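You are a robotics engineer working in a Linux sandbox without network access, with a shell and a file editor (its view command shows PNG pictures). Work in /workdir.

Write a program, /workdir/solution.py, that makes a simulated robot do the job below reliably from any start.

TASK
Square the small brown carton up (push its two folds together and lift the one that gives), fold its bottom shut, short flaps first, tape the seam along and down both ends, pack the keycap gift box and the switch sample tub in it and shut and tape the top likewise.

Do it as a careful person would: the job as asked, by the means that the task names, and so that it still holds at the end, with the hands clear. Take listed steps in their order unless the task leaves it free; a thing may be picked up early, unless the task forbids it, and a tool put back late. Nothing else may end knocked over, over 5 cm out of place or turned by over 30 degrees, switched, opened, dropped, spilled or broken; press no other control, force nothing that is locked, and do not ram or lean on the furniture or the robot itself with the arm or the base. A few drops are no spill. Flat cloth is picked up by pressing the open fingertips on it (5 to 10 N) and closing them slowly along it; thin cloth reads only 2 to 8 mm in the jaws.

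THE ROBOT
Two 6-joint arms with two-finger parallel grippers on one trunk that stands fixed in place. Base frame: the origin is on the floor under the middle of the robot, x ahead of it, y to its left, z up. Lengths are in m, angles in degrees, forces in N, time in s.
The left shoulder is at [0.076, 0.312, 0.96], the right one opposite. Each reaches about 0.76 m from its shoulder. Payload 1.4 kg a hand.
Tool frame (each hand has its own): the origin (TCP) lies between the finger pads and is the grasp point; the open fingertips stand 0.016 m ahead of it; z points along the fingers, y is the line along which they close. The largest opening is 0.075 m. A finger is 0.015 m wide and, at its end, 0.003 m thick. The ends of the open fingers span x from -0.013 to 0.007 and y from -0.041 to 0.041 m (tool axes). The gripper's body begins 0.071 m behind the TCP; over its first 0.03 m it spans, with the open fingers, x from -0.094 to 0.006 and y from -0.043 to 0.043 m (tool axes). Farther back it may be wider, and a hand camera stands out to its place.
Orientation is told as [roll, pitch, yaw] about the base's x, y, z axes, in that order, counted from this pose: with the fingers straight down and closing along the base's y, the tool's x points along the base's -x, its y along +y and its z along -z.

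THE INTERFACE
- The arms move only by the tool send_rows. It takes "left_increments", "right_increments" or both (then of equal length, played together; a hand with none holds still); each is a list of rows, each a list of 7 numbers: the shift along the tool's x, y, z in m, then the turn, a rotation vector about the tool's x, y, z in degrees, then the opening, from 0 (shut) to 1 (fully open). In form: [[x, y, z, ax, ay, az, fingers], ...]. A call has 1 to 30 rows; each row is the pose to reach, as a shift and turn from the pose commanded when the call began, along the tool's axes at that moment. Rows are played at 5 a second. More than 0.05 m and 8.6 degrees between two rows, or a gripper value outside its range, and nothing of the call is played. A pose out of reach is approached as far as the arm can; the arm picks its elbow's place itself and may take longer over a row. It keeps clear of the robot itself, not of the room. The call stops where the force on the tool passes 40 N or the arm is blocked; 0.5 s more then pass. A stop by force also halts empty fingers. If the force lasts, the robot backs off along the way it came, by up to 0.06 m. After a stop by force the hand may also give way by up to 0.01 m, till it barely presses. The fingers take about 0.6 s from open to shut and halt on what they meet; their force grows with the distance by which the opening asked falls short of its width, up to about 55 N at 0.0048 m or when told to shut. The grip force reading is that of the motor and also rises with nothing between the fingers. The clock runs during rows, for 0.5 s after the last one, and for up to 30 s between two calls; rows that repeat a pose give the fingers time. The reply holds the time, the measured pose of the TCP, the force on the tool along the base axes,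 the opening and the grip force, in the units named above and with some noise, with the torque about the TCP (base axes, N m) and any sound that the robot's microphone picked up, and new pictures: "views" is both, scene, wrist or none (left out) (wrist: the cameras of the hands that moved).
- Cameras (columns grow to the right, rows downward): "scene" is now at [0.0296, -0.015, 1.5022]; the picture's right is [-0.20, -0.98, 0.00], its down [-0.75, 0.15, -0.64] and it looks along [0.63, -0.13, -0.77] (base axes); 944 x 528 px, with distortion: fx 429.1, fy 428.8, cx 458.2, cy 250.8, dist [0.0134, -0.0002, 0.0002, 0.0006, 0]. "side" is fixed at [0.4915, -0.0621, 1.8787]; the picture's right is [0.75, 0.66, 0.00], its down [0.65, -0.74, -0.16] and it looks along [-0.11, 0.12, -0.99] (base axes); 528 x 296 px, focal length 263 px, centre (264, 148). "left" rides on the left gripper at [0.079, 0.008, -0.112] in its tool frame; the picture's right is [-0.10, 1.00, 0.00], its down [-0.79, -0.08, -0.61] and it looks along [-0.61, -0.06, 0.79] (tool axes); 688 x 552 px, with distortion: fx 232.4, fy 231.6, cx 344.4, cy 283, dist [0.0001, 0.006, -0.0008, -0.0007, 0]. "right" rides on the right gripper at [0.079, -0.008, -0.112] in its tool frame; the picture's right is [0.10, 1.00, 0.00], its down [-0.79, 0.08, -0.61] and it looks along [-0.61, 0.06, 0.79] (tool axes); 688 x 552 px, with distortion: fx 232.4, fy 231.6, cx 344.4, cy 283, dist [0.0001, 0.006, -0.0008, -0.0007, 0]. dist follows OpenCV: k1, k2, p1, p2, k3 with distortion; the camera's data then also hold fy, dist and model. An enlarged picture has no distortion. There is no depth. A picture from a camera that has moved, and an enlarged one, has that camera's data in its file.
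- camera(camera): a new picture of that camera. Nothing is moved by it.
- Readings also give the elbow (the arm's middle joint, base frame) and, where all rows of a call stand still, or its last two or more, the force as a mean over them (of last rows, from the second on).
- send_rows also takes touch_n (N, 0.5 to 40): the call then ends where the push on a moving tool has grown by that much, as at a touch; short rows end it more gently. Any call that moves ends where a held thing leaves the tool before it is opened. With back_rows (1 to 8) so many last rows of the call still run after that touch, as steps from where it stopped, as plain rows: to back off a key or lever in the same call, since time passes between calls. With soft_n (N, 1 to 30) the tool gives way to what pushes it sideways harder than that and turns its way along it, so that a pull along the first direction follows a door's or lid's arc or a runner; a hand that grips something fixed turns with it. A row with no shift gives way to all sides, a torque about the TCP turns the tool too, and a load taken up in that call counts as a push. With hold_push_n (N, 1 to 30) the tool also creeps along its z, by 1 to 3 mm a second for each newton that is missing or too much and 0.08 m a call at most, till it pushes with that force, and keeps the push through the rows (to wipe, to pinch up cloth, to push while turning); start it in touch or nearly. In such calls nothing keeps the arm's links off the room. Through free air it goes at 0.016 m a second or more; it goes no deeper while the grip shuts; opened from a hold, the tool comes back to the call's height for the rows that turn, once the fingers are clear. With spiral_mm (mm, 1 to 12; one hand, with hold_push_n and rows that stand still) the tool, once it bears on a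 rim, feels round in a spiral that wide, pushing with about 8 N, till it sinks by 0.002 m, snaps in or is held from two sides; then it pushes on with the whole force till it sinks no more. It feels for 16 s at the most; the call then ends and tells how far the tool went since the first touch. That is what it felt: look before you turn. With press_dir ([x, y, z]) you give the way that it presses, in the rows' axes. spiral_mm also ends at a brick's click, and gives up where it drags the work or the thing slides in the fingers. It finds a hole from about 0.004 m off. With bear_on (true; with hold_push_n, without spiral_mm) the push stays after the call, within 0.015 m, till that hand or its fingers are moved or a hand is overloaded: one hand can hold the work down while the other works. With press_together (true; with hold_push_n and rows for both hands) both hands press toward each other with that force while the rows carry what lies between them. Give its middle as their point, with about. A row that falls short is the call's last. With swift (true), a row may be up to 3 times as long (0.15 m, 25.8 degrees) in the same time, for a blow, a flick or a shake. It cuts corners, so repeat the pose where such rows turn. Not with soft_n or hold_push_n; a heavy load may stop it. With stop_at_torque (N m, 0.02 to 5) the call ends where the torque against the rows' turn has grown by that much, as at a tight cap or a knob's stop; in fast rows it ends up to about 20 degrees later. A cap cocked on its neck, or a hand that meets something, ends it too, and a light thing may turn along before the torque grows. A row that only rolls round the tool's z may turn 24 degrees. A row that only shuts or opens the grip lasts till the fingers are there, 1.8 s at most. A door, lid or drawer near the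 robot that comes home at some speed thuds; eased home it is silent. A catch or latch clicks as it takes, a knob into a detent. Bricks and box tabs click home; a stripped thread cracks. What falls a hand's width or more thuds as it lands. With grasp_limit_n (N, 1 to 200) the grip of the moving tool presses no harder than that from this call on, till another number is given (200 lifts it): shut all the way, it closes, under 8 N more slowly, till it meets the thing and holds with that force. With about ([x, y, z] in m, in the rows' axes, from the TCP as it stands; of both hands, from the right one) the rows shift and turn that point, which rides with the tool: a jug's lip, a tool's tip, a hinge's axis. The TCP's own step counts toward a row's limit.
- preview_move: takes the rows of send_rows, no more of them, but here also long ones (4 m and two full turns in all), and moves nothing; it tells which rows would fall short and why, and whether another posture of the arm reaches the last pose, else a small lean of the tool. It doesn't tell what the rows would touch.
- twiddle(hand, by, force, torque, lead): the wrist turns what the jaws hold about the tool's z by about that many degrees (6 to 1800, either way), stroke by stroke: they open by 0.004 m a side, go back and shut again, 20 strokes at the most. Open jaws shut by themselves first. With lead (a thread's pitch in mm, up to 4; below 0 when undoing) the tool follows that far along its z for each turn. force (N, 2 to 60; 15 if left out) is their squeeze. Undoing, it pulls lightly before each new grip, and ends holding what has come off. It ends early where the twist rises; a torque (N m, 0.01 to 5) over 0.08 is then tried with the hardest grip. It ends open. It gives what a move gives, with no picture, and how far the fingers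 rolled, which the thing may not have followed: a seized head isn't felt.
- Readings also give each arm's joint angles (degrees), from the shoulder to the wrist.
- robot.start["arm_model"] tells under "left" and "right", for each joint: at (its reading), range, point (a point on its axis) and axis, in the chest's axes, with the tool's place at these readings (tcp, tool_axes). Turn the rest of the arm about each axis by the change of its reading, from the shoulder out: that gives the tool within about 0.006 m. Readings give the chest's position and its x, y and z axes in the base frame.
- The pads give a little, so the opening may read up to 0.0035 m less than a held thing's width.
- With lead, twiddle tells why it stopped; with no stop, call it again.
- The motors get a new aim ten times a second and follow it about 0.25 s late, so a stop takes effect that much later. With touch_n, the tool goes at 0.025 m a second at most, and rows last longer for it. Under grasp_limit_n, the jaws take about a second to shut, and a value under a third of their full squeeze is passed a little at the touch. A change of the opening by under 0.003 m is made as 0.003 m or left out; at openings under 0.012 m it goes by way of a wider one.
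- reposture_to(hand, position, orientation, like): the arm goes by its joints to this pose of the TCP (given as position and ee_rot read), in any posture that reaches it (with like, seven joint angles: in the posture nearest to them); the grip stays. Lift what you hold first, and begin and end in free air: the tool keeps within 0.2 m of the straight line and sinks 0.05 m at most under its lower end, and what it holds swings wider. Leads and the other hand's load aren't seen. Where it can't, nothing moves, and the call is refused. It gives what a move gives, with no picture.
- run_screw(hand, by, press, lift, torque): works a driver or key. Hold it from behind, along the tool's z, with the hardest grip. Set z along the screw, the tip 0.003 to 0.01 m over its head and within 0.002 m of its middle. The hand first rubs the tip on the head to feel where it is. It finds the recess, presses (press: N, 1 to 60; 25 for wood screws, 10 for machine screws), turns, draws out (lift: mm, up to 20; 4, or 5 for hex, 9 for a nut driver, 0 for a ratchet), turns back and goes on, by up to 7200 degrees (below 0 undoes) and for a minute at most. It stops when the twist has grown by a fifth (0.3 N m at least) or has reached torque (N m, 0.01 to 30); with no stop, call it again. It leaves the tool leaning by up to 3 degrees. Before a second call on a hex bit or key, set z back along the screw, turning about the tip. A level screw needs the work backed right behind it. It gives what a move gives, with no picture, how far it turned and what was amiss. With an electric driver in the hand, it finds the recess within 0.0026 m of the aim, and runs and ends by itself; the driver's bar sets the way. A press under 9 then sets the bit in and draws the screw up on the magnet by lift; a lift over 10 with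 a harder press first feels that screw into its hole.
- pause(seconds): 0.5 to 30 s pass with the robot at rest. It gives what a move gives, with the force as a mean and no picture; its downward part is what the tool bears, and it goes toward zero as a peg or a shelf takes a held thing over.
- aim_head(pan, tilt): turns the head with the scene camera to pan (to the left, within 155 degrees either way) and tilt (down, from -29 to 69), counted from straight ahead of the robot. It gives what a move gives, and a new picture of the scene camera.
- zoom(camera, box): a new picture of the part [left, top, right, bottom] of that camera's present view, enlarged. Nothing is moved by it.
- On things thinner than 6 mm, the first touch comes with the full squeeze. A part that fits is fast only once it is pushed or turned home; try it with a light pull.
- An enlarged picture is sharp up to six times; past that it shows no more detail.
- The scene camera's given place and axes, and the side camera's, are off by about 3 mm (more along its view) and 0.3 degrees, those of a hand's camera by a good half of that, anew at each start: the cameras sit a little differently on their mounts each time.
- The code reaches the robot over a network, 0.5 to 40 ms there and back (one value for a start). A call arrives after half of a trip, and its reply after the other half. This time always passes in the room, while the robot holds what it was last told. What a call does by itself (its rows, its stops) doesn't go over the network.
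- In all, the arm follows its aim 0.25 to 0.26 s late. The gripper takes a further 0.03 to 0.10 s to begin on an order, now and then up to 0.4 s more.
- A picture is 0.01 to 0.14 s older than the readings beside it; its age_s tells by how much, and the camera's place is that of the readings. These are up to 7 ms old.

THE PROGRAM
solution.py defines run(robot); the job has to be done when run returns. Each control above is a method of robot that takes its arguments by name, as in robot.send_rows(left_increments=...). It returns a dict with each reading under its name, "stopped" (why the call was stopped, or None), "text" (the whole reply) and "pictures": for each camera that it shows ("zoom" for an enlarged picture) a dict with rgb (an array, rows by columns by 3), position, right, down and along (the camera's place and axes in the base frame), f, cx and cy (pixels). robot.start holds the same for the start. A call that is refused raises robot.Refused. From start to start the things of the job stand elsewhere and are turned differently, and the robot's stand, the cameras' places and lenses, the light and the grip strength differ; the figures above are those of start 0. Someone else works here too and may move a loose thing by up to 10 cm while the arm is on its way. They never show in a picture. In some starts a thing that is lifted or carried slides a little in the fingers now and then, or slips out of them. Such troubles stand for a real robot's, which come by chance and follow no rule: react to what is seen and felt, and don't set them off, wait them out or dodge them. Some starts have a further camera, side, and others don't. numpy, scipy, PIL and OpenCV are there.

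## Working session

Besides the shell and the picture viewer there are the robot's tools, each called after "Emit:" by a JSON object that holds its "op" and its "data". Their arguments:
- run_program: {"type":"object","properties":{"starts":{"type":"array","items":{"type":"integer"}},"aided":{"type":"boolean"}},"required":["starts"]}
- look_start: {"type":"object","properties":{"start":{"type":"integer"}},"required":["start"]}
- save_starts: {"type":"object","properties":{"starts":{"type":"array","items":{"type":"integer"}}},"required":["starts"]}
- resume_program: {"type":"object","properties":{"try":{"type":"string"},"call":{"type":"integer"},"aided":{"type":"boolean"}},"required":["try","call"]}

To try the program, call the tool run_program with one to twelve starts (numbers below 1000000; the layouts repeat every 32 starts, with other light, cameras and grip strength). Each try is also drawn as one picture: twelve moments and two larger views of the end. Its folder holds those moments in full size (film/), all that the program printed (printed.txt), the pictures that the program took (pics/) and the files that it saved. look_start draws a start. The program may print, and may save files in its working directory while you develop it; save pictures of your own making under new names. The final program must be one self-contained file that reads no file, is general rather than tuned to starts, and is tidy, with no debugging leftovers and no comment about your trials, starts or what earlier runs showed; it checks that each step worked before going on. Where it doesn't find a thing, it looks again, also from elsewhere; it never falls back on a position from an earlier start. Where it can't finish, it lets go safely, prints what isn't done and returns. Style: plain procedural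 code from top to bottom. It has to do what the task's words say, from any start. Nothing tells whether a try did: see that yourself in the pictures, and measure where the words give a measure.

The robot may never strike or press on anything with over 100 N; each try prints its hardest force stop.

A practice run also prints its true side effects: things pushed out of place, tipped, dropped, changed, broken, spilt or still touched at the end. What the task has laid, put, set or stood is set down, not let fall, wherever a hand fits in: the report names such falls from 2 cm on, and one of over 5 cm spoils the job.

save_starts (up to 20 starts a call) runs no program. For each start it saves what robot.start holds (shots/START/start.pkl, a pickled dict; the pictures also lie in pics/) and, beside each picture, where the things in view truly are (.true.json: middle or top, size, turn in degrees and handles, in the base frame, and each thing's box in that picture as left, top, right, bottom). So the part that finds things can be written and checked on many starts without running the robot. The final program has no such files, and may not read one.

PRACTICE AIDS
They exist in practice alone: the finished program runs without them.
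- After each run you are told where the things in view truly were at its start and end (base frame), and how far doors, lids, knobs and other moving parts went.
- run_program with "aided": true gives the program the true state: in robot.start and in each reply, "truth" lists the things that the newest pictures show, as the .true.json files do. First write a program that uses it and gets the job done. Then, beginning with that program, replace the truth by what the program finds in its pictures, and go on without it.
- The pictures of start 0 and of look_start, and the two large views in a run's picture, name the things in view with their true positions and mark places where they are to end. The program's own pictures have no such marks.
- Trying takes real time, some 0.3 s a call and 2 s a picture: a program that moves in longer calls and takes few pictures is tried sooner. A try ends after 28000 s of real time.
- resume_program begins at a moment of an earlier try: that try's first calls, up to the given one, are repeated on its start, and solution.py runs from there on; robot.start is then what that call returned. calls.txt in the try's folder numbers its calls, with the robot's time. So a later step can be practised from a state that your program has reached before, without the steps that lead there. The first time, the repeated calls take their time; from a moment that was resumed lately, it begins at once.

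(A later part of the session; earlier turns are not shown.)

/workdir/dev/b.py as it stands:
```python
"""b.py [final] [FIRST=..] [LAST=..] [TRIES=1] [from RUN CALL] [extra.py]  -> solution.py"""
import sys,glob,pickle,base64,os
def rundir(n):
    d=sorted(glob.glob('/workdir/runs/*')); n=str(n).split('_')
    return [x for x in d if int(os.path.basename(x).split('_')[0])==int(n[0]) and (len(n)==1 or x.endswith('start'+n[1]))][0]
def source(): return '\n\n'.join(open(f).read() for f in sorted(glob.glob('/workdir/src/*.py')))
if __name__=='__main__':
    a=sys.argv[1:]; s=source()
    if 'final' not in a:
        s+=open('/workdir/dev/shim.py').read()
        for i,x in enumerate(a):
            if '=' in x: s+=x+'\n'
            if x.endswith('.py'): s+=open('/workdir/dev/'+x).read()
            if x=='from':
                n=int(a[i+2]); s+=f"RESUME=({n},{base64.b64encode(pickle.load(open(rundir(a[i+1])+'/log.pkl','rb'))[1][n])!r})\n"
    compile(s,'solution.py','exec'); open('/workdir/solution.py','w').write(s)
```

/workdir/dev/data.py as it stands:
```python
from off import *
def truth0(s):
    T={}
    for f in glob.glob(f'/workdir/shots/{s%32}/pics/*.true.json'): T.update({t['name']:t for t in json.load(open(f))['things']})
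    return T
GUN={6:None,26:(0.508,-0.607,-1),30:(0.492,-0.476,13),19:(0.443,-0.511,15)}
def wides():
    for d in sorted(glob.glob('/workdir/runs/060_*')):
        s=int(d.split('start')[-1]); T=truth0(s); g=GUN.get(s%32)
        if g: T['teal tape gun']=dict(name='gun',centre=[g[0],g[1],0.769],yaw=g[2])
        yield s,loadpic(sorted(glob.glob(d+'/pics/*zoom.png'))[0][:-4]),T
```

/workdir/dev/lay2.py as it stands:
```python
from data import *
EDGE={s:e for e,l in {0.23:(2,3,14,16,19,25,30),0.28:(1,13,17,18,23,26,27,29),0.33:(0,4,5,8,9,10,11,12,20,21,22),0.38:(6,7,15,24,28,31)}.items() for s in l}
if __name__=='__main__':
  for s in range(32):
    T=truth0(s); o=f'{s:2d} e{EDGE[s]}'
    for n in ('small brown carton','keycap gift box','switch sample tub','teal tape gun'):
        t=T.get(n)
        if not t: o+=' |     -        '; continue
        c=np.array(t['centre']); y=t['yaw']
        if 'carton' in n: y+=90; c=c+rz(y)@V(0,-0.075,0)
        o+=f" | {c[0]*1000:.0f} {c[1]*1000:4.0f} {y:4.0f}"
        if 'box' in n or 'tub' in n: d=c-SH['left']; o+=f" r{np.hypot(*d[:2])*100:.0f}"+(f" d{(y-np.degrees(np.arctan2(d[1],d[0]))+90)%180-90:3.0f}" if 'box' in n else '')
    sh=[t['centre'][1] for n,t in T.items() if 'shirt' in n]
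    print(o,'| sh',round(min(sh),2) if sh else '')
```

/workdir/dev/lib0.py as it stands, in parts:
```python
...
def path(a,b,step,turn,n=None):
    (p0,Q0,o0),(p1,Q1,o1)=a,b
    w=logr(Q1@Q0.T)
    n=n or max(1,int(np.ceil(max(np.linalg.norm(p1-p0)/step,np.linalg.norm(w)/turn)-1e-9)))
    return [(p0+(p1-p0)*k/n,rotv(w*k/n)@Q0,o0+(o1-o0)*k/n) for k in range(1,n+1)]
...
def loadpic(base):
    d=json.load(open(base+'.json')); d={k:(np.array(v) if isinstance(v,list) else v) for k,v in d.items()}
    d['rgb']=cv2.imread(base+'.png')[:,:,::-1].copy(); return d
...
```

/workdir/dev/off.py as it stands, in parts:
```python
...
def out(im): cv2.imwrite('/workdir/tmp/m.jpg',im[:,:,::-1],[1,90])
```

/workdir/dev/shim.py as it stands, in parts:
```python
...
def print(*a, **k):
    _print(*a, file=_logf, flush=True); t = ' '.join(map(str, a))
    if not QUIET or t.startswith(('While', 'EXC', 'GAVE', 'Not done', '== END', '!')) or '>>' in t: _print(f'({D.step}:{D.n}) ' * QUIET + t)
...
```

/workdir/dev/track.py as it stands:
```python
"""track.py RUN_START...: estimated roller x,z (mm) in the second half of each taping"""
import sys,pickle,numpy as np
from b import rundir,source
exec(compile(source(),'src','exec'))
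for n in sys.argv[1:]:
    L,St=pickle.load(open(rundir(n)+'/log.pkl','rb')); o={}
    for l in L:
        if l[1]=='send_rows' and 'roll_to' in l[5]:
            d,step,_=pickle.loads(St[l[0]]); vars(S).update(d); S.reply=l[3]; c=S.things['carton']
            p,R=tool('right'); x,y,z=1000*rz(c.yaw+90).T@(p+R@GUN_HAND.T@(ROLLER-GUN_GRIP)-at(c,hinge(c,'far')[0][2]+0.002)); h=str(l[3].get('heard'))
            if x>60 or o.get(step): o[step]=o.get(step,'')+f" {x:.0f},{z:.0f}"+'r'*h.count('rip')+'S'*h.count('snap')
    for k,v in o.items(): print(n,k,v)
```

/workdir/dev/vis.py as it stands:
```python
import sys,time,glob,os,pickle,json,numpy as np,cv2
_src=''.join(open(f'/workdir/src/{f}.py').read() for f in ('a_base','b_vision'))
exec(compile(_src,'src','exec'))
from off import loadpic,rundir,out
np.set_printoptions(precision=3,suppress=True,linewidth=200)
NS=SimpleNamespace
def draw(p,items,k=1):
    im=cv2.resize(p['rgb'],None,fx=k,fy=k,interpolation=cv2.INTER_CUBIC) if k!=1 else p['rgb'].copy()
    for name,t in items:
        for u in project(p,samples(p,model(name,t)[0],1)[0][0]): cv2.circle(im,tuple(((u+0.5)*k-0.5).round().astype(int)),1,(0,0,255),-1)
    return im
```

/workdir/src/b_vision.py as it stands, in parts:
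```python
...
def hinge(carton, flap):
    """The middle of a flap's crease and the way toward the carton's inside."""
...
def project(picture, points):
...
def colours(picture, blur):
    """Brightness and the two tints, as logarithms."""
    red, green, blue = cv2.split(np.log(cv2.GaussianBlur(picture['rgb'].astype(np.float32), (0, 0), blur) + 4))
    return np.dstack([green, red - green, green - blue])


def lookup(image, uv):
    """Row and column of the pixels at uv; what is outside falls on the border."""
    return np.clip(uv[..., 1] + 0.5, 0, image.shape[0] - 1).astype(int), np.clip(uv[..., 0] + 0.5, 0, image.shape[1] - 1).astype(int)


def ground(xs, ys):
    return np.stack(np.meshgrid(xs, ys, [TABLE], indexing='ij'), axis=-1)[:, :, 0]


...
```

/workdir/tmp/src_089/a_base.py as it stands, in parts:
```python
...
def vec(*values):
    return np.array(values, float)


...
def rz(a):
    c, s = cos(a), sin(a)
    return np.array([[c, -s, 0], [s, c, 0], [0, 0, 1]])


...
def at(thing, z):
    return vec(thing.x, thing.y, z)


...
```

Emit:
{"op": "resume_program", "data": {"try": "094_start79", "call": 265, "aided": true}}

```text
start 79: the program ran to its end; ended at 596 s after 49 calls; force stops 0; side effects: none; picture: runs/097_start79/film.png
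truly, at the start (base frame, m): small brown carton middle [0.528, -0.202, 0.742], turned -98.0 degrees; keycap gift box middle [0.555, 0.028, 0.758], turned 103.0 degrees; small brown carton inside top [0.484, -0.196, 0.818], turned -98.0 degrees; switch sample tub middle [0.497, 0.143, 0.761], turned -79.0 degrees; small brown carton front bottom flap middle [0.44, -0.19, 0.742], turned to 0.0 degrees (shut 90.0, open 0.0); small brown carton left bottom flap middle [0.449, -0.156, 0.748], turned to 0.0 degrees (shut 90.0, open 0.0); small brown carton back bottom flap middle [0.42, -0.338, 0.751], turned to 0.0 degrees (shut 90.0, open 0.0); small brown carton left wall middle [0.533, -0.167, 0.748], turned to 2.0 degrees (shut 90.0, open 0.0); small brown carton back wall middle [0.508, -0.35, 0.751], turned to 178.0 degrees (shut 90.0, open 0.0); small brown carton left top flap middle [0.617, -0.179, 0.748], turned to 0.0 degrees (shut 90.0, open 0.0); small brown carton front top flap middle [0.616, -0.214, 0.742], turned to 0.0 degrees (shut 90.0, open 0.0); small brown carton back top flap middle [0.596, -0.363, 0.751], turned to 0.0 degrees (shut 90.0, open 0.0); folded green t-shirt middle [0.536, 0.414, 0.77], turned -89.0 degrees; folded green t-shirt middle [0.533, 0.405, 0.75], turned -91.0 degrees
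truly, at the end (base frame, m): small brown carton middle [0.43, -0.174, 0.866], turned -34.0 degrees; keycap gift box middle [0.437, 0.255, 0.758], turned 180.0 degrees; small brown carton inside top [0.473, -0.11, 0.911], turned -34.0 degrees; switch sample tub middle [0.566, 0.254, 0.761], turned -19.0 degrees; teal tape gun middle [0.488, -0.545, 0.769], turned 29.0 degrees; small brown carton front bottom flap middle [0.451, -0.142, 0.917], turned to 90.3 degrees (shut 90.0, open 0.0); folded green t-shirt middle [0.536, 0.414, 0.77], turned -89.0 degrees; folded green t-shirt middle [0.533, 0.405, 0.75], turned -91.0 degrees; small brown carton front top flap middle [0.43, -0.173, 0.778], turned to 0.5 degrees (shut 90.0, open 0.0); small brown carton right bottom flap middle [0.537, -0.152, 0.912], turned to 91.2 degrees (shut 90.0, open 0.0); small brown carton left bottom flap middle [0.414, -0.072, 0.912], turned to 91.8 degrees (shut 90.0, open 0.0); small brown carton right wall middle [0.568, -0.174, 0.866], turned to 87.4 degrees (shut 90.0, open 0.0); small brown carton back bottom flap middle [0.5, -0.082, 0.917], turned to 90.3 degrees (shut 90.0, open 0.0); small brown carton left wall middle [0.383, -0.049, 0.866], turned to 87.4 degrees (shut 90.0, open 0.0); small brown carton right top flap middle [0.568, -0.175, 0.782], turned to -0.0 degrees (shut 90.0, open 0.0)
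truly, parts that move: small brown carton front bottom flap turns from 90 (shut) to 0 (open) degrees: 0 at the start, 0 to 90.4 on the way, 90.3 at the end; small brown carton left bottom flap turns from 90 (shut) to 0 (open) degrees: 0 at the start, 0 to 91.8 on the way, 91.8 at the end; small brown carton back bottom flap turns from 90 (shut) to 0 (open) degrees: 0 at the start, 0 to 90.4 on the way, 90.3 at the end; small brown carton left wall turns from 90 (shut) to 0 (open) degrees: 2 at the start, 2 to 87.4 on the way, 87.4 at the end; small brown carton back wall turns from 90 (shut) to 0 (open) degrees: 178 at the start, 92.6 to 178 on the way, 92.6 at the end; small brown carton left top flap turns from 90 (shut) to 0 (open) degrees: 0 at the start, 0 to 0 on the way, 0 at the end; small brown carton front top flap turns from 90 (shut) to 0 (open) degrees: 0 at the start, -0.2 to 6.1 on the way, 0.5 at the end; small brown carton back top flap turns from 90 (shut) to 0 (open) degrees: 0 at the start, -5.1 to 1.7 on the way, 0.3 at the end
(0:298) ! no tape was laid on the second end
(1:314) == END [314] t596
```

View /workdir/runs/097_start79/ends_x.jpg

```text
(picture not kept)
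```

```bash
cd /workdir; python3 - <<'E'
import cv2,glob,numpy as np
fs=sorted(glob.glob('runs/093_start*/ends_*.jpg')); print(fs)
ims=[cv2.resize(cv2.imread(f),None,fx=0.42,fy=0.42,interpolation=cv2.INTER_AREA) for f in fs]
cv2.imwrite('tmp/m.jpg',np.vstack([np.hstack([ims[i+1],ims[i]]) for i in range(0,len(ims),2)]))
E
cd dev; python3 track.py 97_79
```

```text
['runs/093_start57/ends_14.jpg', 'runs/093_start57/ends_7.jpg', 'runs/093_start58/ends_14.jpg', 'runs/093_start58/ends_7.jpg', 'runs/093_start59/ends_14.jpg', 'runs/093_start59/ends_7.jpg', 'runs/093_start60/ends_14.jpg', 'runs/093_start60/ends_7.jpg', 'runs/093_start62/ends_14.jpg', 'runs/093_start62/ends_7.jpg', 'runs/093_start63/ends_14.jpg', 'runs/093_start63/ends_7.jpg', 'runs/093_start88/ends_14.jpg', 'runs/093_start88/ends_7.jpg']
97_79 0  70,6r 89,6r 105,6r 110,8 122,1 118,-3 111,1 115,-6 119,-65r 116,-65 116,-69 139,-79
```

View /workdir/tmp/m.jpg

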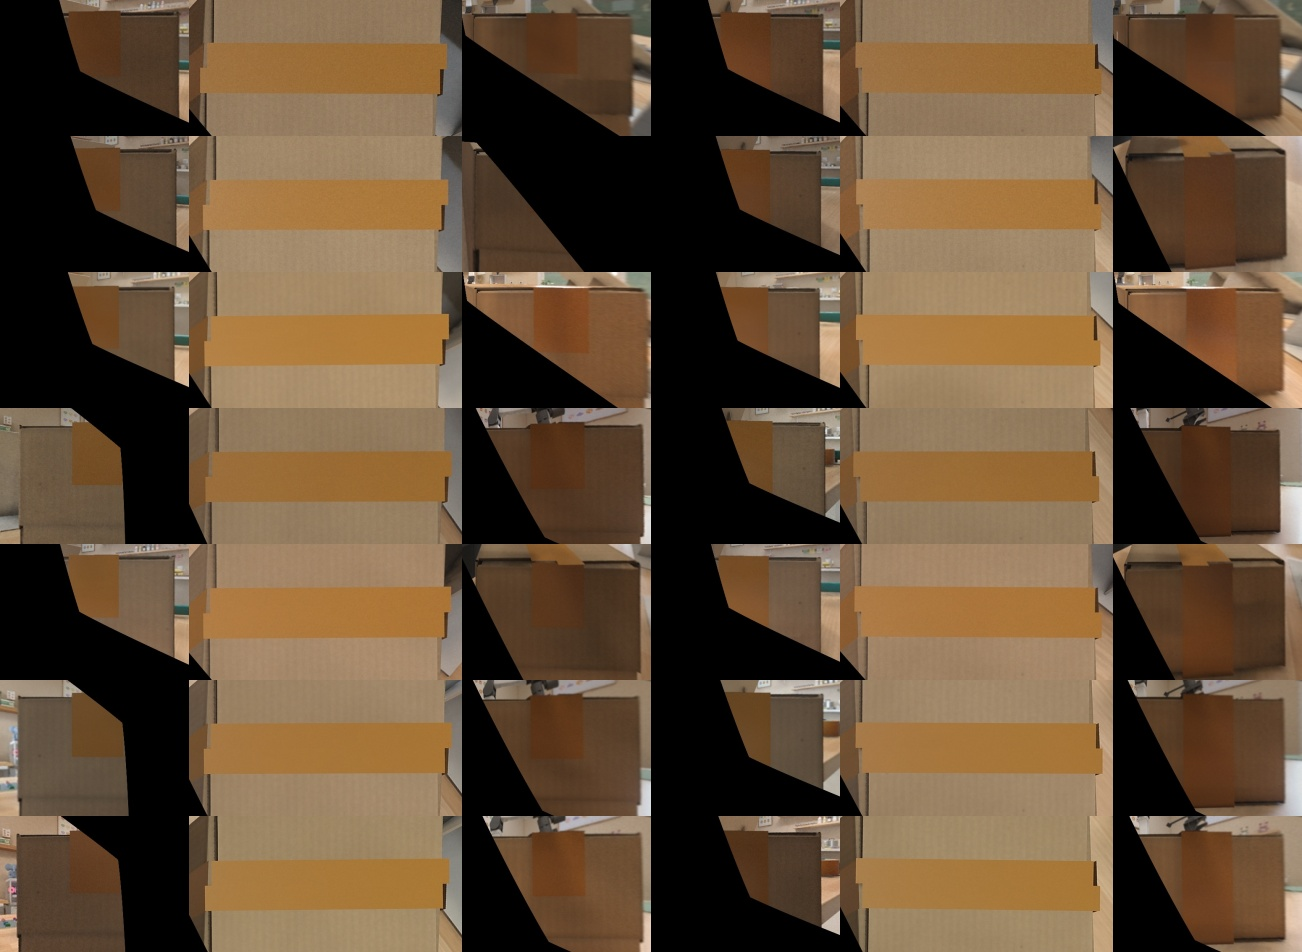

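```bash
cd /workdir; cat src/b_vision.py | sed -n '1,290p'
```

```text
# ---------------------------------------------------------------- models of the things

FLAPS = ('far', 'left', 'near', 'right')
ROLLER, ROLL = vec(0.142, -0.050, 0), vec(0.036, 0.009, 0)      # in the gun's axes, from its middle

# Tints, log(red / green) and log(green / blue), counted from the table's, and their spread.
TINTS = {'card': (0.015, 0.05, 0.1), 'green': (-0.26, -0.03, 0.09),
         'white': (-0.16, -0.2, 0.07), 'teal': (-0.95, -0.2, 0.3)}


def carton_frame(carton):
    """Middle and axes of the carton: x across it, y along it, z toward the flaps being worked on."""
    if carton.lying:
        return at(carton, TABLE + BOARD + 0.075 * sin(carton.shear)), rz(carton.yaw) @ ry(-90)
    return at(carton, TABLE + (0.053 if carton.sealed else 0.1265)), rz(carton.yaw)


def hinge(carton, flap):
    """The middle of a flap's crease and the way toward the carton's inside."""
    middle, M = carton_frame(carton)
    across, s = vec(sin(carton.shear), -cos(carton.shear), 0), 1 if flap in ('far', 'left') else -1
    if flap in ('far', 'near'):
        return middle + M @ (s * HALF_WIDTH * across + HEIGHT / 2 * UP), -s * M[:, 0]
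    return middle + M @ vec(0, s * HALF_LENGTH, HEIGHT / 2 - 0.004), -s * M @ np.cross(UP, across)


def carton_faces(carton):
    """Inner and outer faces of the four walls and the eight flaps."""
    middle, M = carton_frame(carton)
    a, b = 0.075 * vec(sin(carton.shear), -cos(carton.shear), 0), vec(0, 0.11, 0)
    panels = []
    for flap, centre, along in zip(FLAPS, (a, b, -a, -b), (b, -a, -b, a)):
        out = unit(vec(along[1], -along[0], 0))
        centre, crease = centre + BOARD / 2 * out, HEIGHT / 2 - 0.004 * (flap in ('left', 'right'))
        panels.append((centre - crease * UP, along, 2 * crease * UP, out))
        for up, angle in ((UP, getattr(carton, flap)), (-UP, 90 * carton.sealed)):
            c, s = cos(angle), sin(angle)
            panels.append((centre + crease * up, along - 0.0025 * unit(along), 0.076 * (c * up - s * out), c * out + s * up))
    foot, along, rise, out = np.array(panels).transpose(1, 0, 2)
    quads = np.stack([foot - along, foot + along, foot + along + rise, foot - along + rise], axis=1)
    return middle + np.concatenate([quads + s * BOARD / 2 * out[:, None] for s in (1, -1)]) @ M.T


def disc(middle, radius):
    return [middle + radius * heading(a) for a in np.arange(0, 360, 22.5)]


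def model(name, thing):
    """The thing's faces (an array of flat polygons) and the tint that they should show."""
    if name == 'carton':
        return carton_faces(thing), 'card'
    corners = np.array([[-1, -1, 0], [1, -1, 0], [1, 1, 0], [-1, 1, 0]])
    if name == 'gift box':
        foot = corners * SIZE[name] / 2
        top = foot + SIZE[name][2] * UP
        faces, tint = [top] + [[foot[i - 1], foot[i], top[i], top[i - 1]] for i in range(4)], 'green'
    elif name == 'tub':
        faces, tint = [disc(SIZE[name][2] * UP, SIZE[name][0] / 2)], 'white'
    else:
        grip = vec(-0.0895, -0.0155, 0.046) + corners * vec(0.0635, 0.01, 0)
        handle = np.vstack([np.linspace(grip[i - 1], grip[i], 4, endpoint=False) for i in range(4)])
        faces, tint = [handle, disc(ROLL + 0.055 * UP, 0.0375), disc(ROLLER + 0.057 * UP, 0.012)], 'teal'
    return at(thing, TABLE) + np.array(faces) @ rz(thing.yaw).T, tint


# ---------------------------------------------------------------- seeing

def project(picture, points):
    d = points - picture['position']
    depth = np.maximum(d @ picture['along'], 0.01)
    x, y = np.clip(d @ picture['right'] / depth, -4, 4), np.clip(d @ picture['down'] / depth, -4, 4)
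    if picture.get('dist') is not None:
        k1, k2, p1, p2, k3 = picture['dist']
        r2 = x * x + y * y
        gain = 1 + r2 * (k1 + r2 * (k2 + r2 * k3))
        x, y = x * gain + 2 * p1 * x * y + p2 * (r2 + 2 * x * x), y * gain + p1 * (r2 + 2 * y * y) + 2 * p2 * x * y
    return np.stack([picture['cx'] + picture['f'] * x, picture['cy'] + picture.get('fy', picture['f']) * y], axis=-1)


def colours(picture, blur):
    """Brightness and the two tints, as logarithms."""
    red, green, blue = cv2.split(np.log(cv2.GaussianBlur(picture['rgb'].astype(np.float32), (0, 0), blur) + 4))
    return np.dstack([green, red - green, green - blue])


def lookup(image, uv):
    """Row and column of the pixels at uv; what is outside falls on the border."""
    return np.clip(uv[..., 1] + 0.5, 0, image.shape[0] - 1).astype(int), np.clip(uv[..., 0] + 0.5, 0, image.shape[1] - 1).astype(int)


def ground(xs, ys):
    return np.stack(np.meshgrid(xs, ys, [TABLE], indexing='ij'), axis=-1)[:, :, 0]


def studied(picture):
    """Adds to a picture the distance to the next edge of each of 12 directions, and its tints."""
    image = colours(picture, 1.0) * np.float32([1, 2, 2])
    gx, gy = (cv2.Sobel(image, cv2.CV_32F, *d, scale=1 / 8) for d in ((1, 0), (0, 1)))
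    c2, s2 = (gx * gx - gy * gy).sum(axis=2), 2 * (gx * gy).sum(axis=2)
    strength, normal = np.hypot(c2, s2)**0.5, np.arctan2(s2, c2) / 2
    low = max(0.006, 2 * np.median(strength))
    edges = cv2.Canny(*(np.int16(4000 * strength * f(normal)) for f in (np.cos, np.sin)), 4000 * low, 8000 * low, L2gradient=True)
    way = np.degrees(normal) + 90
    distance = [cv2.distanceTransform(np.uint8((edges == 0) | (abs(wrap(way - 15 * k, 180)) > 16)), cv2.DIST_L2, 3) for k in range(12)]
    tint = colours(picture, 2.0)[..., 1:]
    table = lookup(tint, project(picture, ground(S.edge + np.arange(0.02, FREE_DEPTH, 0.01), np.arange(-0.5, 0.4, 0.01))))
    wood = tint[table][(tint[table] > 0.06).all(axis=2) & (picture['shown'][table] > 0)]
    check(len(wood) > 10, 'the table is not to be seen')
    return {**picture, 'distance': np.dstack(distance), 'tint': tint - np.median(wood, axis=0)}


def likeness(picture, tint):
    """From -1 to 1: how well each pixel matches a tint."""
    if tint not in picture:
        d = picture['tint'] - np.float32(TINTS[tint][:2])
        picture[tint] = 2 * np.exp(-(d * d).sum(axis=2) / TINTS[tint][2]**2 / 2) - 1
    return picture[tint]


def samples(picture, faces, reach):
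    """Visible points of the faces' edges (with direction and length) and insides (with area), in pixels."""
    eye, middle = picture['position'], faces.mean(axis=1)
    k = (np.arange(32 // faces.shape[1]) + 0.5)[:, None] / (32 // faces.shape[1])
    rim = faces[:, :, None] + k * (np.roll(faces, -1, axis=1) - faces)[:, :, None]
    points = np.stack([middle[:, None, None] + part * (rim - middle[:, None, None]) for part in (1, 0.5, 0.87)])
    corner = project(picture, faces) @ [1, 1j]
    side = np.roll(corner, -1, axis=1) - corner
    area = abs(((corner - corner.mean(axis=1, keepdims=True)).conj() * side).imag) / 4
    rays = (points - eye).reshape(-1, 3)
    normal = np.cross(faces[:, 0] - middle, faces[:, 1] - middle)
    behind = abs(rays @ normal.T) > 1.001 * abs(((middle - eye) * normal).sum(axis=1))
    turn = (rays @ np.cross(faces - eye, np.roll(faces, -1, axis=1) - eye).transpose(1, 2, 0)) > 0
    seen = ~(behind & (turn.all(axis=0) | ~turn.any(axis=0))).any(axis=1).reshape(points.shape[:-1])
    side, area = (np.repeat(v[..., None] / len(k), len(k), axis=2) for v in (side, area))
    rim, side = rim[seen[0]], side[seen[0]] + 1e-6
    # Edges that fall on one another in the picture count as one.
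    spot, length = np.complex64(project(picture, rim) @ [1, 1j]), abs(side)
    back = np.complex64(length / side)
    off = (spot - spot[:, None]) * back[:, None]
    i, j = np.nonzero((abs(off.imag) < 2.5 * reach) & (abs(off.real) < length.max(initial=0)))
    shared = np.clip((length[i] + length[j]) / 2 - abs(off.real[i, j]), 0, np.minimum(length[i], length[j]))
    crowd = np.bincount(i, shared / (1 + (off.imag[i, j] / reach)**4) * (abs((back[i] / back[j]).imag) < 0.3), len(rim)) / length
    way = np.round(np.angle(side, deg=True) / 15).astype(int) % 12
    return (rim, way, length / crowd), (points[1:][seen[1:]], np.stack([area, area])[seen[1:]])


def agreement(picture, name, thing, reach, shifts=np.zeros((1, 3))):
    """For each shift of the thing: a score, the share that is in view, and how well its edges and its tint fit."""
    faces, tint = model(name, thing)
    (rim, way, length), (inside, area) = samples(picture, faces, reach)
    rim, inside = (lookup(picture['rgb'], project(picture, points + shifts[:, None])) for points in (rim, inside))
    on_rim, on_face = picture['shown'][rim] * length, picture['shown'][inside] * area
    edges = (on_rim / (1 + (picture['distance'][(*rim, way)] / reach)**2)).sum(axis=1)
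    colour = (on_face * likeness(picture, tint)[inside]).sum(axis=1)
    on_rim, on_face = on_rim.sum(axis=1) + 1, on_face.sum(axis=1) + 1
    score = edges - 0.3 * on_rim + 1.5 * colour / np.sqrt(area.sum())
    return score, on_rim / length.sum(), edges / on_rim, (1 + colour / on_face) / 2


def altered(thing, key, value):
    """The thing with one measure changed; the shear leaves the upper wall, which is best seen, in its place."""
    slide = 0.075 * (cos(value) - cos(thing.shear)) if key == 'shear' else 0
    x, y, _ = at(thing, 0) + slide * heading(thing.yaw + 90)
    return changed(thing, **{'x': x, 'y': y, key: value})


def refined(picture, name, thing, free, reaches):
    """Climbs to the best values of the thing's free measures."""
    pixel = np.linalg.norm(at(thing, TABLE) - picture['position']) / picture['f']
    lever = {'x': 1, 'y': 1, 'yaw': np.radians(SIZE.get(name, (0.25,))[0] / 2)}
    for reach in reaches:
        best = agreement(picture, name, thing, reach)[0][0]
        for _ in range(6):
            before = best
            for key in free:
                step = 0.4 * reach * pixel / lever.get(key, np.radians(FLAP))
                for s in (step, -step):
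                    trial = altered(thing, key, getattr(thing, key) + s)
                    score = agreement(picture, name, trial, reach)[0][0]
                    if score > best:
                        thing, best = trial, score
                        break
            if best == before:
                break
    score, in_view, edges, colour = (v[0] for v in agreement(picture, name, thing, 2))
    return changed(thing, score=score, in_view=in_view, edges=edges, colour=colour)


def fit(picture, name, guess, window, turn, spans={}):
    """The thing's best pose within a window (x, y) and a turn of the guess; spans has its other measures' ranges."""
    pixel = np.linalg.norm(at(guess, TABLE) - picture['position']) / picture['f']
    pitch = 0.01 if name == 'carton' else 0.006
    shifts = ground(*(np.arange(-(w // pitch), w // pitch + 1) * pitch for w in window)).reshape(-1, 3) * vec(1, 1, 0)
    trials = []
    shapes = [guess] + [changed(guess, shear=shear) for shear in np.arange(*spans.get('shear', (0, 0)), 8)]
    for shape, by in itertools.product(shapes, np.linspace(-turn, turn, 1 + 2 * int(turn / (8 if name == 'gift box' else 4)))):
        scores = agreement(picture, name, changed(shape, yaw=guess.yaw + by), 0.7 * pitch / pixel, shifts)[0]
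        x, y, _ = at(guess, 0) + shifts[scores.argmax()]
        trials.append(changed(shape, x=x, y=y, yaw=guess.yaw + by, score=scores.max()))
    pose = ('x', 'y') + ('yaw',) * (turn > 0) + ('shear',) * ('shear' in spans)
    trials = [refined(picture, name, trial, pose, (5, 3)) for trial in sorted(trials, key=lambda t: -t.score)[:4]]
    thing = max(trials, key=lambda t: t.score)
    for reach in (4, 2):
        for key, (low, high) in spans.items():
            trials = [altered(thing, key, value) for value in np.arange(low, high, reach)]
            thing = max(trials + [thing], key=lambda t: agreement(picture, name, t, reach)[0][0])
        thing = refined(picture, name, thing, dict.fromkeys(pose + tuple(spans)), (reach, reach / 2))
    return thing


def plain_to_see(name, thing):
    edges, colour = (0.38, 0.45) if name == 'carton' else (0.6, max(0.05, 0.93 - thing.edges))
    return thing.in_view > 0.4 and thing.edges > edges and thing.colour > colour


def table_edge(picture):
    """How far ahead the table begins: the farthest long step from its dark side up to its top."""
    xs = np.arange(0.2, 0.5, 0.001)
    light = colours(picture, 1.0)[lookup(picture['rgb'], project(picture, ground(xs, np.arange(-0.5, 0.5, 0.01))))][..., 0]
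    steps = np.flatnonzero(np.percentile(light[6:] - light[:-6], 55, axis=1) > 0.25)
    check(len(steps), "the table's edge is not to be seen")
    return xs[steps[-1]]


def scene_picture(point, half):
    """An enlarged picture of the scene camera that reaches so far to either side of the point."""
    height, width = S.head['rgb'].shape[:2]
    dx = min(width / 2, half * S.head['f'] / np.linalg.norm(point - S.head['position']))
    span = vec(dx, dx * height / width)
    middle = np.clip(project(S.head, point), span, vec(width, height) - span)
    picture = call('zoom', camera='scene', box=np.r_[middle - span, middle + span].tolist())['pictures']['zoom']
    shown = np.pad(np.ones(np.array(picture['rgb'].shape[:2]) - 6, np.uint8), 3)
    for hand in HANDS:
        arm = balls(hand, (*tool(hand), S.opening[hand]))
        spots = project(picture, arm[:, :3]).astype(np.int32)
        radii = (arm[:, 3] + 0.006) * picture['f'] / np.linalg.norm(arm[:, :3] - picture['position'], axis=1)
        cv2.fillConvexPoly(shown, cv2.convexHull(spots[:24]), 0)
        for spot, radius in zip(spots.tolist(), radii):
            cv2.circle(shown, spot, int(radius), 0, -1)
    return {**picture, 'shown': shown}


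def wrist_picture(hand):
    """A picture of the hand's camera; what the hand itself covers does not count as shown."""
    picture = call('camera', camera=hand)['pictures'][hand]
    v, u = np.indices(np.array(picture['rgb'].shape[:2]) - 6)
    shown = (v < 235) | (abs(u - 344) > np.interp(v, [235, 350, 440, 470], [100, 215, 200, 140]))
    return {**picture, 'shown': np.pad(np.uint8(shown), 3), 'reading': reading(hand)}


def corrected(hand, picture, slack=np.zeros(6)):
    """A wrist camera's picture with the camera where it truly was."""
    (p0, R0), error = picture['reading'], S.error[hand]
    p, R = pose_at(hand, drawn_angles(hand, p0, R0))
    p, R = p + slack[:3] + R @ error[9:12], turn_by(slack[3:] + np.r_[error[12:], 0]) @ R
    turned = {key: R @ R0.T @ picture[key] for key in ('right', 'down', 'along')}
    return {**picture, **turned, 'position': p + R @ R0.T @ (picture['position'] - p0), 'tool': p}


def sighting(name, hand=None, turn=16, **spans):
    """The thing as the scene camera or a hand's camera shows it near where it is believed to be, else None."""
    guess = S.things[name]
    picture = corrected(hand, wrist_picture(hand)) if hand else scene_picture(at(guess, TABLE + 0.05), 0.42)
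    thing = fit(studied(picture), name, guess, (0.115, 0.115), {'tub': 0, 'gift box': 88}.get(name, turn), spans)
    return thing if plain_to_see(name, thing) else None


def find(name, **spans):
    """Looks for a thing with the scene camera; failing that, again with the arms away, then with a hand's camera."""
    thing = sighting(name, **spans)
    if thing is None or thing.in_view < 0.6:
        park(*HANDS)
        thing = sighting(name, turn=48, **spans)
    if thing is None:
        hand = HANDS[int(S.things[name].y < 0)]
        way = bearing(at(S.things[name], 0) - shoulder(hand))
        travel(hand, (shoulder(hand) + 0.27 * heading(way) + 0.05 * UP, rpy(0, -8, way), S.opening[hand]))
        thing = sighting(name, hand, turn=48, **spans)
    check(thing, f'the {name} is not to be seen')
    S.things[name] = thing
    return thing


def seen_inside(carton, name, guess):
    """An item on the open carton's floor, as the scene camera shows it between the flaps, else None."""
    picture = studied(scene_picture(at(carton, TABLE + 0.05), 0.42))
    mouth = project(picture, carton_faces(carton)[1:12:3, 2:].reshape(-1, 3)).astype(np.int32)
    picture['shown'] &= cv2.erode(cv2.fillConvexPoly(np.zeros_like(picture['shown']), cv2.convexHull(mouth), 1), np.ones((17, 17), np.uint8))
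    picture['position'] = picture['position'] - 2 * BOARD * UP
    thing = max((fit(picture, name, guess, window, 8) for window in ((0, 0), (0.04, 0.04))), key=lambda thing: thing.edges)
```

```bash
cd /workdir/dev; cat refit.py; cat ed.py; cat kin.py | head -90
```

```text
"""refit.py RUN CALL...: fits again offline with the present code and draws the result"""
from vis import *
from b import rundir
def case(run,n):
    d=rundir(run); L=pickle.load(open(d+'/log.pkl','rb'))[0]; l=[l for l in L if l[0]==n and l[1]=='fit'][0]; S.edge=l[9]
    calls=[x for x in L if x[1] in('zoom','camera','aim_head')]; fs=sorted(f for f in glob.glob(d+'/pics/*.png') if not os.path.basename(f).startswith('000'))
    p=loadpic(fs[len(fs)-len(calls)+[x[0] for x in calls].index(n)][:-4]); p.update(l[8]); p['shown']=cv2.imdecode(l[7],0)
    return p,l
if __name__=='__main__':
    ims=[]
    for a in sys.argv[1:]:
        run,n=a.split(':'); p,l=case(run,int(n)); t0=time.time(); t=fit(studied(p),l[2],l[3],(0.115,0.115),{'tub':0,'gift box':88}.get(l[2],16),l[5])
        print(a,{k:round(float(v),3) for k,v in vars(t).items() if k not in('lying','sealed') and v},round(time.time()-t0,1))
        p['rgb']=(p['rgb']*(0.6+0.4*p['shown'][...,None])).astype(np.uint8); im=draw(p,[(l[2],t)]); u=project(p,at(t,0.8)).astype(int); h=220 if l[2]=='carton' else 150
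        im=cv2.copyMakeBorder(im,400,400,400,400,0); u=np.clip(u,0,900)+400; ims.append(cv2.resize(im[u[1]-int(h*.8):u[1]+int(h*.8),u[0]-h:u[0]+h],(440,352)))
    while len(ims)%3 and len(ims)>3: ims.append(0*ims[0])
    out(np.vstack([np.hstack(ims[i:i+3]) for i in range(0,len(ims),3)]))
"""helpers for editing src"""
def sub(f,a,b,n=1):
    p=f'/workdir/src/{f}'; import glob; p=glob.glob(p+'*')[0]; s=open(p).read(); assert s.count(a)>=1 and (n==0 or s.count(a)==n),(s.count(a),a); open(p,'w').write(s.replace(a,b))
def cut(f,a,b,new):
    import glob; p=glob.glob(f'/workdir/src/{f}*')[0]; s=open(p).read(); i=s.index(a); j=s.index(b,i+1) if b else len(s); open(p,'w').write(s[:i]+new+s[j:])
"""kin.py START...: kinematic run of src with stubbed vision; prints the least margin / clearances for each step"""
import os,sys,time,traceback
from b import source
from data import truth0
from lay2 import EDGE
exec(compile(source(),'src','exec'))
NS=SimpleNamespace; R={}
CARTON={9:(.505,-.2,0),11:(.505,-.1,0),21:(.48,-.2,0)}
GUN={1:(536,-525,7),2:(444,-441,10),4:(543,-441,9),5:(564,-544,1),6:(569,-601,10),9:(548,-551,15),10:(564,-421,8),11:(571,-457,2),12:(531,-577,0),13:(505,-635,11),15:(604,-599,4),19:(443,-511,15),20:(532,-531,9),21:(578,-596,4),22:(563,-546,3),24:(666,-616,11),31:(660,-600,12)}
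def layout(s):
    T=truth0(s); o={}; t=T.get('small brown carton')
    x,y,yaw=CARTON[s] if not t else (*(np.array(t['centre'])+rz(t['yaw']+90)@vec(0,-0.075,0))[:2],t['yaw']+90)
    o['carton']=NS(x=x,y=y,yaw=yaw,shear=2,lying=True,sealed=False,far=0,left=0,near=0,right=0)
    for n,l in (('gift box','keycap gift box'),('tub','switch sample tub'),('gun','teal tape gun')):
        t=T.get(l); o[n]=NS(x=t['centre'][0],y=t['centre'][1],yaw=t['yaw']) if t else NS(x=EDGE[s]+0.26,y=y-0.34,yaw=10)
    if s in GUN: o['gun']=NS(x=GUN[s][0]/1000,y=GUN[s][1]/1000,yaw=GUN[s][2])
    return o
def call(control,**k):
    if control=='send_rows':
        n=0
        for h in HANDS:
            rows=k.get(h+'_increments')
            if rows is None: continue
            a,A=np.zeros(3),np.eye(3); n=len(rows)
            for w in rows:
                b,B=np.array(w[:3]),turn_by(w[3:6]); assert np.linalg.norm(b-a)<0.05 and np.linalg.norm(turn_of(B@A.T))<8.6,'long row'; a,A=b,B
        R['t']+=0.2*n+0.5
    R['t']+=k.get('seconds',0); S.heard+='rip rip snap'
    return {'stopped':None,'text':''}
_send=send
def send(rows,**k):
    for i in range(0,len(next(iter(rows.values())))):
        B={h:balls(h,rows[h][i] if h in rows else aim_of(h)) for h in HANDS}; who=[f.name for f in traceback.extract_stack() if f.filename=='src' and f.name not in('move','set_jaws')][-1]
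        def note(key,v):
            if v<R['low'].get((key,who),9e9): R['low'][key,who]=v
        note('arms',gap_between(*B.values())*1000-20)
        for h in rows:
            note('reach'+h[0],margin(h,rows[h][i])-3); gs=[(gap_to_block(B[h],*b),j) for j,b in enumerate(blocks(S.things)) if j]; g,j=min(gs); note('room'+h[0]+str(j)+('' if g>0.008 else f"b{np.argmin([gap_to_block(B[h][i:i+1],*blocks(S.things)[j]) for i in range(len(B[h]))])}/{len(B[h])}"),g*1000-8)
            if who not in('pick_up','pack','release','put_down','leave_inside'):
                for n in S.things:
                    if n!='carton' and n!=S.held[h] and not(who in('set_aside','put_down') and np.hypot(*(at(S.things[n],0)-rows[h][i][0])[:2])<0.01) and not(n=='gun' and 'gun' in who): note(n[:3]+h[0],gap_to_block(B[h],*block_of(n))*1000-8)
    _send(rows,**k)
reading=lambda h:S.sent[h]
jaws=lambda h:0.05
def shut_on(h,*a): set_jaws(h,0)
holds=lambda h:True
def sighting(name,hand=None,turn=0,**spans): return changed(S.things[name],in_view=1,**({'shear':30} if turn==4 else {}))
NOISE=int(os.environ.get('NOISE',0)); _sight=sighting
def sighting(name,hand=None,turn=0,**spans):
    t=_sight(name,hand,turn,**spans)
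    if NOISE and name=='carton' and not hasattr(t,'seen%d'%R['i']) and 'check_unmoved' not in [f.name for f in traceback.extract_stack()] and R['i'] not in(2,):
        t=changed(t,x=t.x+G.normal()*0.005,y=t.y+G.normal()*0.005,yaw=t.yaw+G.normal()*2,**{'seen%d'%R['i']:1})
    return t
def recognise(*g): S.things['carton']=g[-1]; return g[-1]
def hub_in_hand(): return vec(0,0,-0.006*(S.held['right']=='gun')*(NOISE%2))
def seen_inside(c,n,g): R['si']=R.get('si',0)+1; return changed(g,y=g.y+0.006*(R['si']%2))
def seam_is_taped(c): return True
_check=check
def check(g,c): _check(g or 'fingertips do not' in c or 'roller does not' in c,c)
def lower(hand,most): move({hand:[shifted(aim_of(hand),-0.03*UP)]})
for s in map(int,sys.argv[1:]) if sys.argv[1:] else range(32):
    S.things,S.edge,S.gun_home,S.heard,S.tries=layout(s),EDGE[s]+0.005,None,'',0; S.tape=None; S.error={h:np.zeros(14) for h in HANDS}; S.opening=dict.fromkeys(HANDS,1); S.held,S.load=dict.fromkeys(HANDS),{h:[] for h in HANDS}
    if NOISE:
        G=np.random.default_rng(NOISE*100+s); off=G.normal(size=2)*0.005; S.edge=EDGE[s]+off[0]+G.uniform(0.002,0.008)
        for n,t in S.things.items(): S.things[n]=changed(t,x=t.x+off[0],y=t.y+off[1])
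        S.error={h:np.r_[G.normal(size=6)*[.5,.7,.7,2.5,2.5,3.5],G.normal(size=3)*0.007,np.zeros(5)] for h in HANDS}
    S.sent={h:(vec(0.17,0.58*SIDE[h],1.03),rpy(0,-10,65*SIDE[h])) for h in HANDS}; R['t']=0; o=[]; t0=time.time()
    for i,(w,f) in enumerate(STEPS):
        if i==0: continue
        R['low']={}; R['i']=i
        if i>int(os.environ.get('LAST',99)): break
        try: f()
        except Exception as e: o.append(f'\n    {i} FAIL {e} '+str([f'{x.name}' for x in traceback.extract_tb(e.__traceback__) if x.filename=='src'])); break
        finally: o+=[f'{i}:{k[0]}@{k[1]}={v:.0f}' for k,v in R['low'].items() if v<(-6 if k[0]=='arms' else 0) and k[1]!='travel']
    print(s,EDGE[s],f"t{R['t']:.0f}",*o,*([f'{n[:3]} {S.things[n].x:.3f},{S.things[n].y:.3f}' for n in ITEMS if n in S.things]),flush=True)
```

```bash
cd /workdir/dev; cat > endv.py <<'E'
"""offline: colour depth of tape on the seam and on the left end in the seam_is_taped pictures"""
from vis import *
from b import rundir
ims=[]
for d in sorted(sum((glob.glob(f'/workdir/runs/{p}') for p in sys.argv[1:]),[])):
    L,St=pickle.load(open(d+'/log.pkl','rb')); calls=[x for x in L if x[1] in('zoom','camera','aim_head')]; fs=sorted(f for f in glob.glob(d+'/pics/*.png') if not os.path.basename(f).startswith('000')); o=[]
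    for i,l in enumerate(calls):
        if 'seam_is_taped' not in l[5]: continue
        p=loadpic(fs[len(fs)-len(calls)+i][:-4]); c=pickle.loads(St[l[0]-1])[0]['things']['carton']
        top=at(c,hinge(c,'far')[0][2]+0.002); Y=rz(c.yaw); im=colours(p,1.5)
        pts=top+np.array([[(x,0.1136,z) for z in (-0.012,-0.022,-0.032,-0.045)] for x in (-0.055,-0.005,0.005,0.055)])@Y.T
        dep=im[lookup(p['rgb'],project(p,pts))][...,2]; o.append((dep[1:3].min(0)-np.median(dep[::3])).round(2))
        u,v=np.meshgrid(np.arange(0.09,-0.09,-0.001),np.arange(0.01,-0.11,-0.001)); ims.append(cv2.remap(p['rgb'],np.float32(project(p,top+np.stack([u,0*u+0.1136,v],-1)@Y.T)),None,cv2.INTER_CUBIC))
    print(d[-13:],*o)
ims=ims[:56]
while len(ims)%8: ims.append(0*ims[0])
out(np.vstack([np.hstack(ims[i:i+8]) for i in range(0,len(ims),8)]))
E
python3 endv.py '08[1279]*' '093*'
```

```text
s/081_start12 [0.08 0.06 0.05 0.05] [0.06 0.07 0.07 0.07]
s/081_start14 [0.41 0.41 0.41 0.42] [0.39 0.38 0.38 0.38]
ns/081_start2 [0.34 0.35 0.34 0.33] [0.28 0.29 0.28 0.28]
s/081_start22
s/081_start29 [0.34 0.34 0.34 0.34] [0.34 0.32 0.34 0.33]
ns/081_start3
ns/081_start6
ns/081_start9 [0.32 0.34 0.33 0.31] [0.29 0.28 0.3  0.28]
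s/082_start22
ns/082_start3 [0.37 0.37 0.37 0.36] [0.32 0.32 0.32 0.33]
ns/082_start5 [0.18 0.16 0.18 0.17] [0.15 0.16 0.16 0.16]
ns/082_start6 [0.07 0.06 0.06 0.05] [0.05 0.03 0.04 0.07]
s/087_start10 [0.2  0.17 0.16 0.16] [0.14 0.13 0.14 0.15]
s/087_start11 [0.16 0.14 0.13 0.13] [0.14 0.14 0.15 0.15]
s/087_start13 [0.16 0.14 0.13 0.14] [0.14 0.14 0.13 0.16]
s/087_start15
s/087_start16 [0.29 0.3  0.28 0.28]
s/087_start17
ns/087_start4 [0.24 0.24 0.24 0.24] [0.24 0.25 0.28 0.27]
ns/087_start8 [0.23 0.22 0.23 0.23] [0.25 0.26 0.26 0.28]
s/089_start47 [0.19 0.19 0.19 0.19]
s/089_start49 [0.34 0.37 0.36 0.36] [0.35 0.34 0.34 0.35]
s/089_start51 [0.34 0.33 0.34 0.35] [0.33 0.33 0.32 0.32]
s/089_start52 [0.18 0.17 0.15 0.17] [0.17 0.19 0.19 0.2 ]
s/089_start53 [0.32 0.3  0.29 0.29] [0.27 0.29 0.27 0.29]
s/089_start54 [0.15 0.15 0.14 0.14] [0.17 0.18 0.18 0.21]
s/089_start55 [0.39 0.41 0.42 0.41] [0.35 0.36 0.35 0.35]
s/089_start56
s/093_start57 [0.09 0.08 0.08 0.09] [0.04 0.03 0.04 0.04]
s/093_start58 [0.21 0.21 0.2  0.19] [0.2  0.17 0.17 0.16]
s/093_start59 [0.28 0.29 0.28 0.29] [0.24 0.23 0.24 0.24]
s/093_start60 [0.28 0.27 0.25 0.26] [0.25 0.25 0.26 0.25]
s/093_start62 [0.31 0.31 0.3  0.31] [0.27 0.26 0.25 0.26]
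s/093_start63 [0.3  0.3  0.3  0.29] [0.25 0.24 0.25 0.25]
s/093_start79
s/093_start88 [0.11 0.11 0.09 0.1 ] [0.06 0.07 0.05 0.04]
```

View /workdir/tmp/m.jpg

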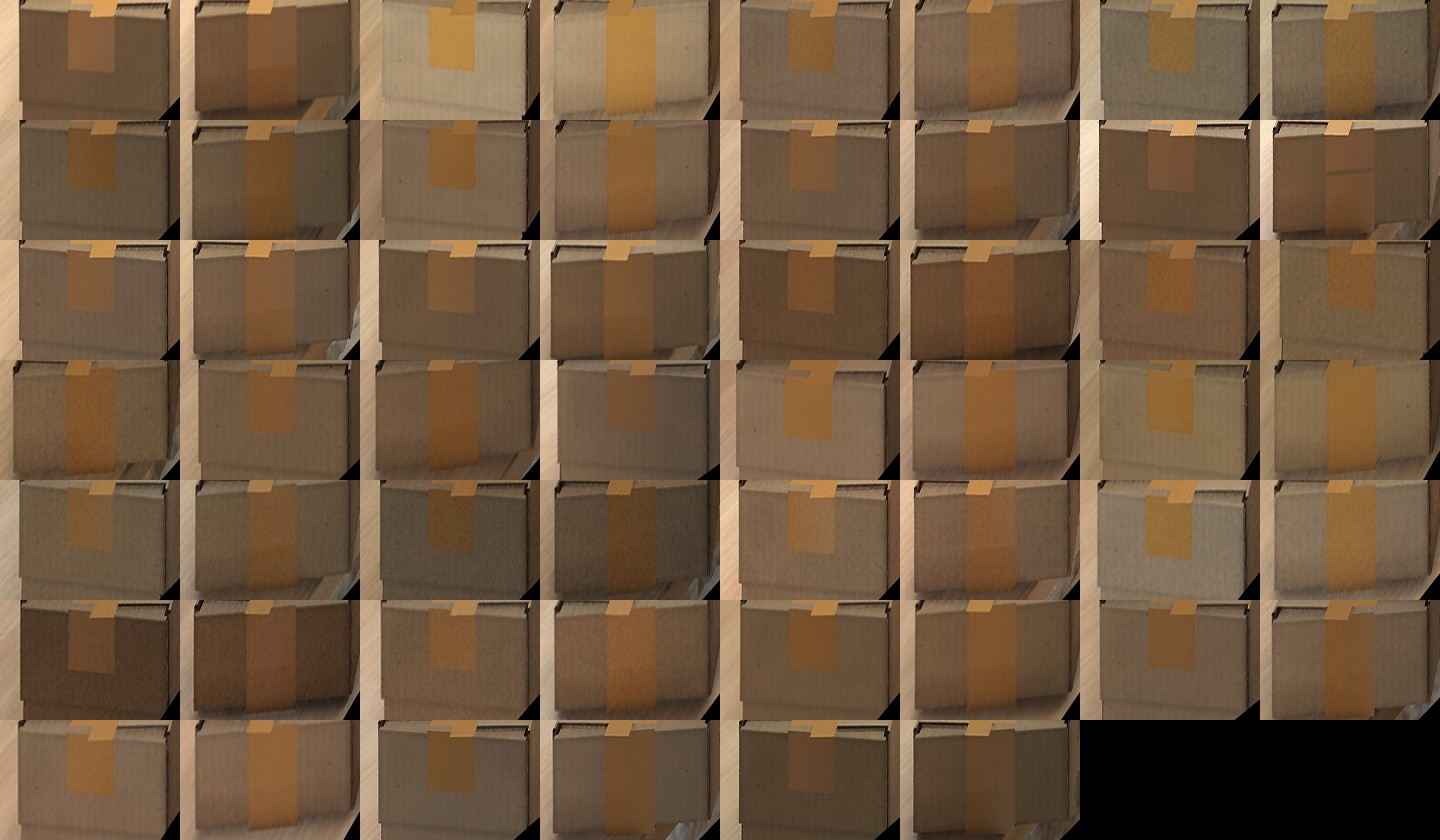

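```bash
cd /workdir/dev; python3 - <<'E'
s=open('endv.py').read()
s=s.replace("""        pts=top+np.array([[(x,0.1136,z) for z in (-0.012,-0.022,-0.032,-0.045)] for x in (-0.055,-0.005,0.005,0.055)])@Y.T
        dep=im[lookup(p['rgb'],project(p,pts))][...,2]; o.append((dep[1:3].min(0)-np.median(dep[::3])).round(2))
""","""        def m(zs):
            pts=top+np.array([[(x,0.1136,z) for z in zs] for x in (-0.045,-0.005,0.005,0.045)])@Y.T
            dep=im[lookup(p['rgb'],project(p,pts))][...,1:].sum(-1); return f'{dep[1:3].mean()-dep[::3].mean():5.2f}'
        pts=top+ground((-0.055,-0.005,0.005,0.055),np.linspace(-0.1,0.1,21))*vec(1,1,0)@Y.T; dep=im[lookup(p['rgb'],project(p,pts))]
        o+=[m(np.linspace(-0.027,-0.037,6)), '' if c.sealed else 'neg'+m(np.linspace(-0.075,-0.085,6)), 'top %.2f %.2f |'%(np.percentile(dep[1:3,:,2],15)-np.median(dep[::3,:,2]),np.percentile(dep[1:3,:,1:].sum(-1),15)-np.median(dep[::3,:,1:].sum(-1)))]
""")
open('endv.py','w').write(s)
E
python3 endv.py '08[1279]*' '093*' | grep top
```

```text
s/081_start12  0.15 neg-0.02 top 0.33 0.48 |  0.17  top 0.28 0.42 |
s/081_start14  0.57 neg-0.00 top 0.41 0.57 |  0.53  top 0.37 0.53 |
ns/081_start2  0.49 neg-0.01 top 0.38 0.54 |  0.41  top 0.33 0.48 |
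s/081_start29  0.49 neg 0.00 top 0.33 0.49 |  0.49  top 0.30 0.44 |
ns/081_start9  0.51 neg-0.01 top 0.32 0.47 |  0.47  top 0.28 0.44 |
ns/082_start3  0.55 neg-0.00 top 0.39 0.57 |  0.48  top 0.35 0.52 |
ns/082_start5  0.30 neg-0.00 top 0.32 0.47 |  0.29  top 0.28 0.42 |
ns/082_start6  0.14 neg-0.02 top 0.31 0.45 |  0.13  top 0.26 0.40 |
s/087_start10  0.29 neg-0.02 top 0.34 0.50 |  0.28  top 0.30 0.44 |
s/087_start11  0.23 neg-0.01 top 0.37 0.52 |  0.24  top 0.32 0.46 |
s/087_start13  0.24 neg-0.00 top 0.35 0.51 |  0.24  top 0.30 0.44 |
s/087_start16  0.43 neg-0.01 top 0.33 0.49 |
ns/087_start4  0.38 neg-0.00 top 0.34 0.51 |  0.43  top 0.32 0.48 |
ns/087_start8  0.38 neg-0.01 top 0.32 0.48 |  0.43  top 0.29 0.46 |
s/089_start47  0.32 neg 0.01 top 0.36 0.52 |
s/089_start49  0.52 neg 0.01 top 0.36 0.53 |  0.51  top 0.32 0.47 |
s/089_start51  0.51 neg-0.00 top 0.35 0.53 |  0.48  top 0.31 0.47 |
s/089_start52  0.29 neg-0.00 top 0.33 0.49 |  0.33  top 0.29 0.44 |
s/089_start53  0.47 neg-0.01 top 0.33 0.50 |  0.46  top 0.30 0.46 |
s/089_start54  0.25 neg 0.00 top 0.34 0.50 |  0.33  top 0.31 0.45 |
s/089_start55  0.61 neg 0.00 top 0.38 0.54 |  0.48  top 0.36 0.51 |
s/093_start57  0.13 neg-0.02 top 0.33 0.49 |  0.09  top 0.28 0.41 |
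s/093_start58  0.32 neg-0.00 top 0.29 0.44 |  0.31  top 0.25 0.39 |
s/093_start59  0.42 neg 0.01 top 0.37 0.52 |  0.35  top 0.32 0.47 |
s/093_start60  0.41 neg-0.01 top 0.39 0.56 |  0.43  top 0.35 0.52 |
s/093_start62  0.45 neg 0.00 top 0.37 0.52 |  0.39  top 0.32 0.47 |
s/093_start63  0.44 neg-0.01 top 0.37 0.52 |  0.40  top 0.33 0.48 |
s/093_start88  0.20 neg-0.01 top 0.34 0.50 |  0.14  top 0.29 0.44 |
```

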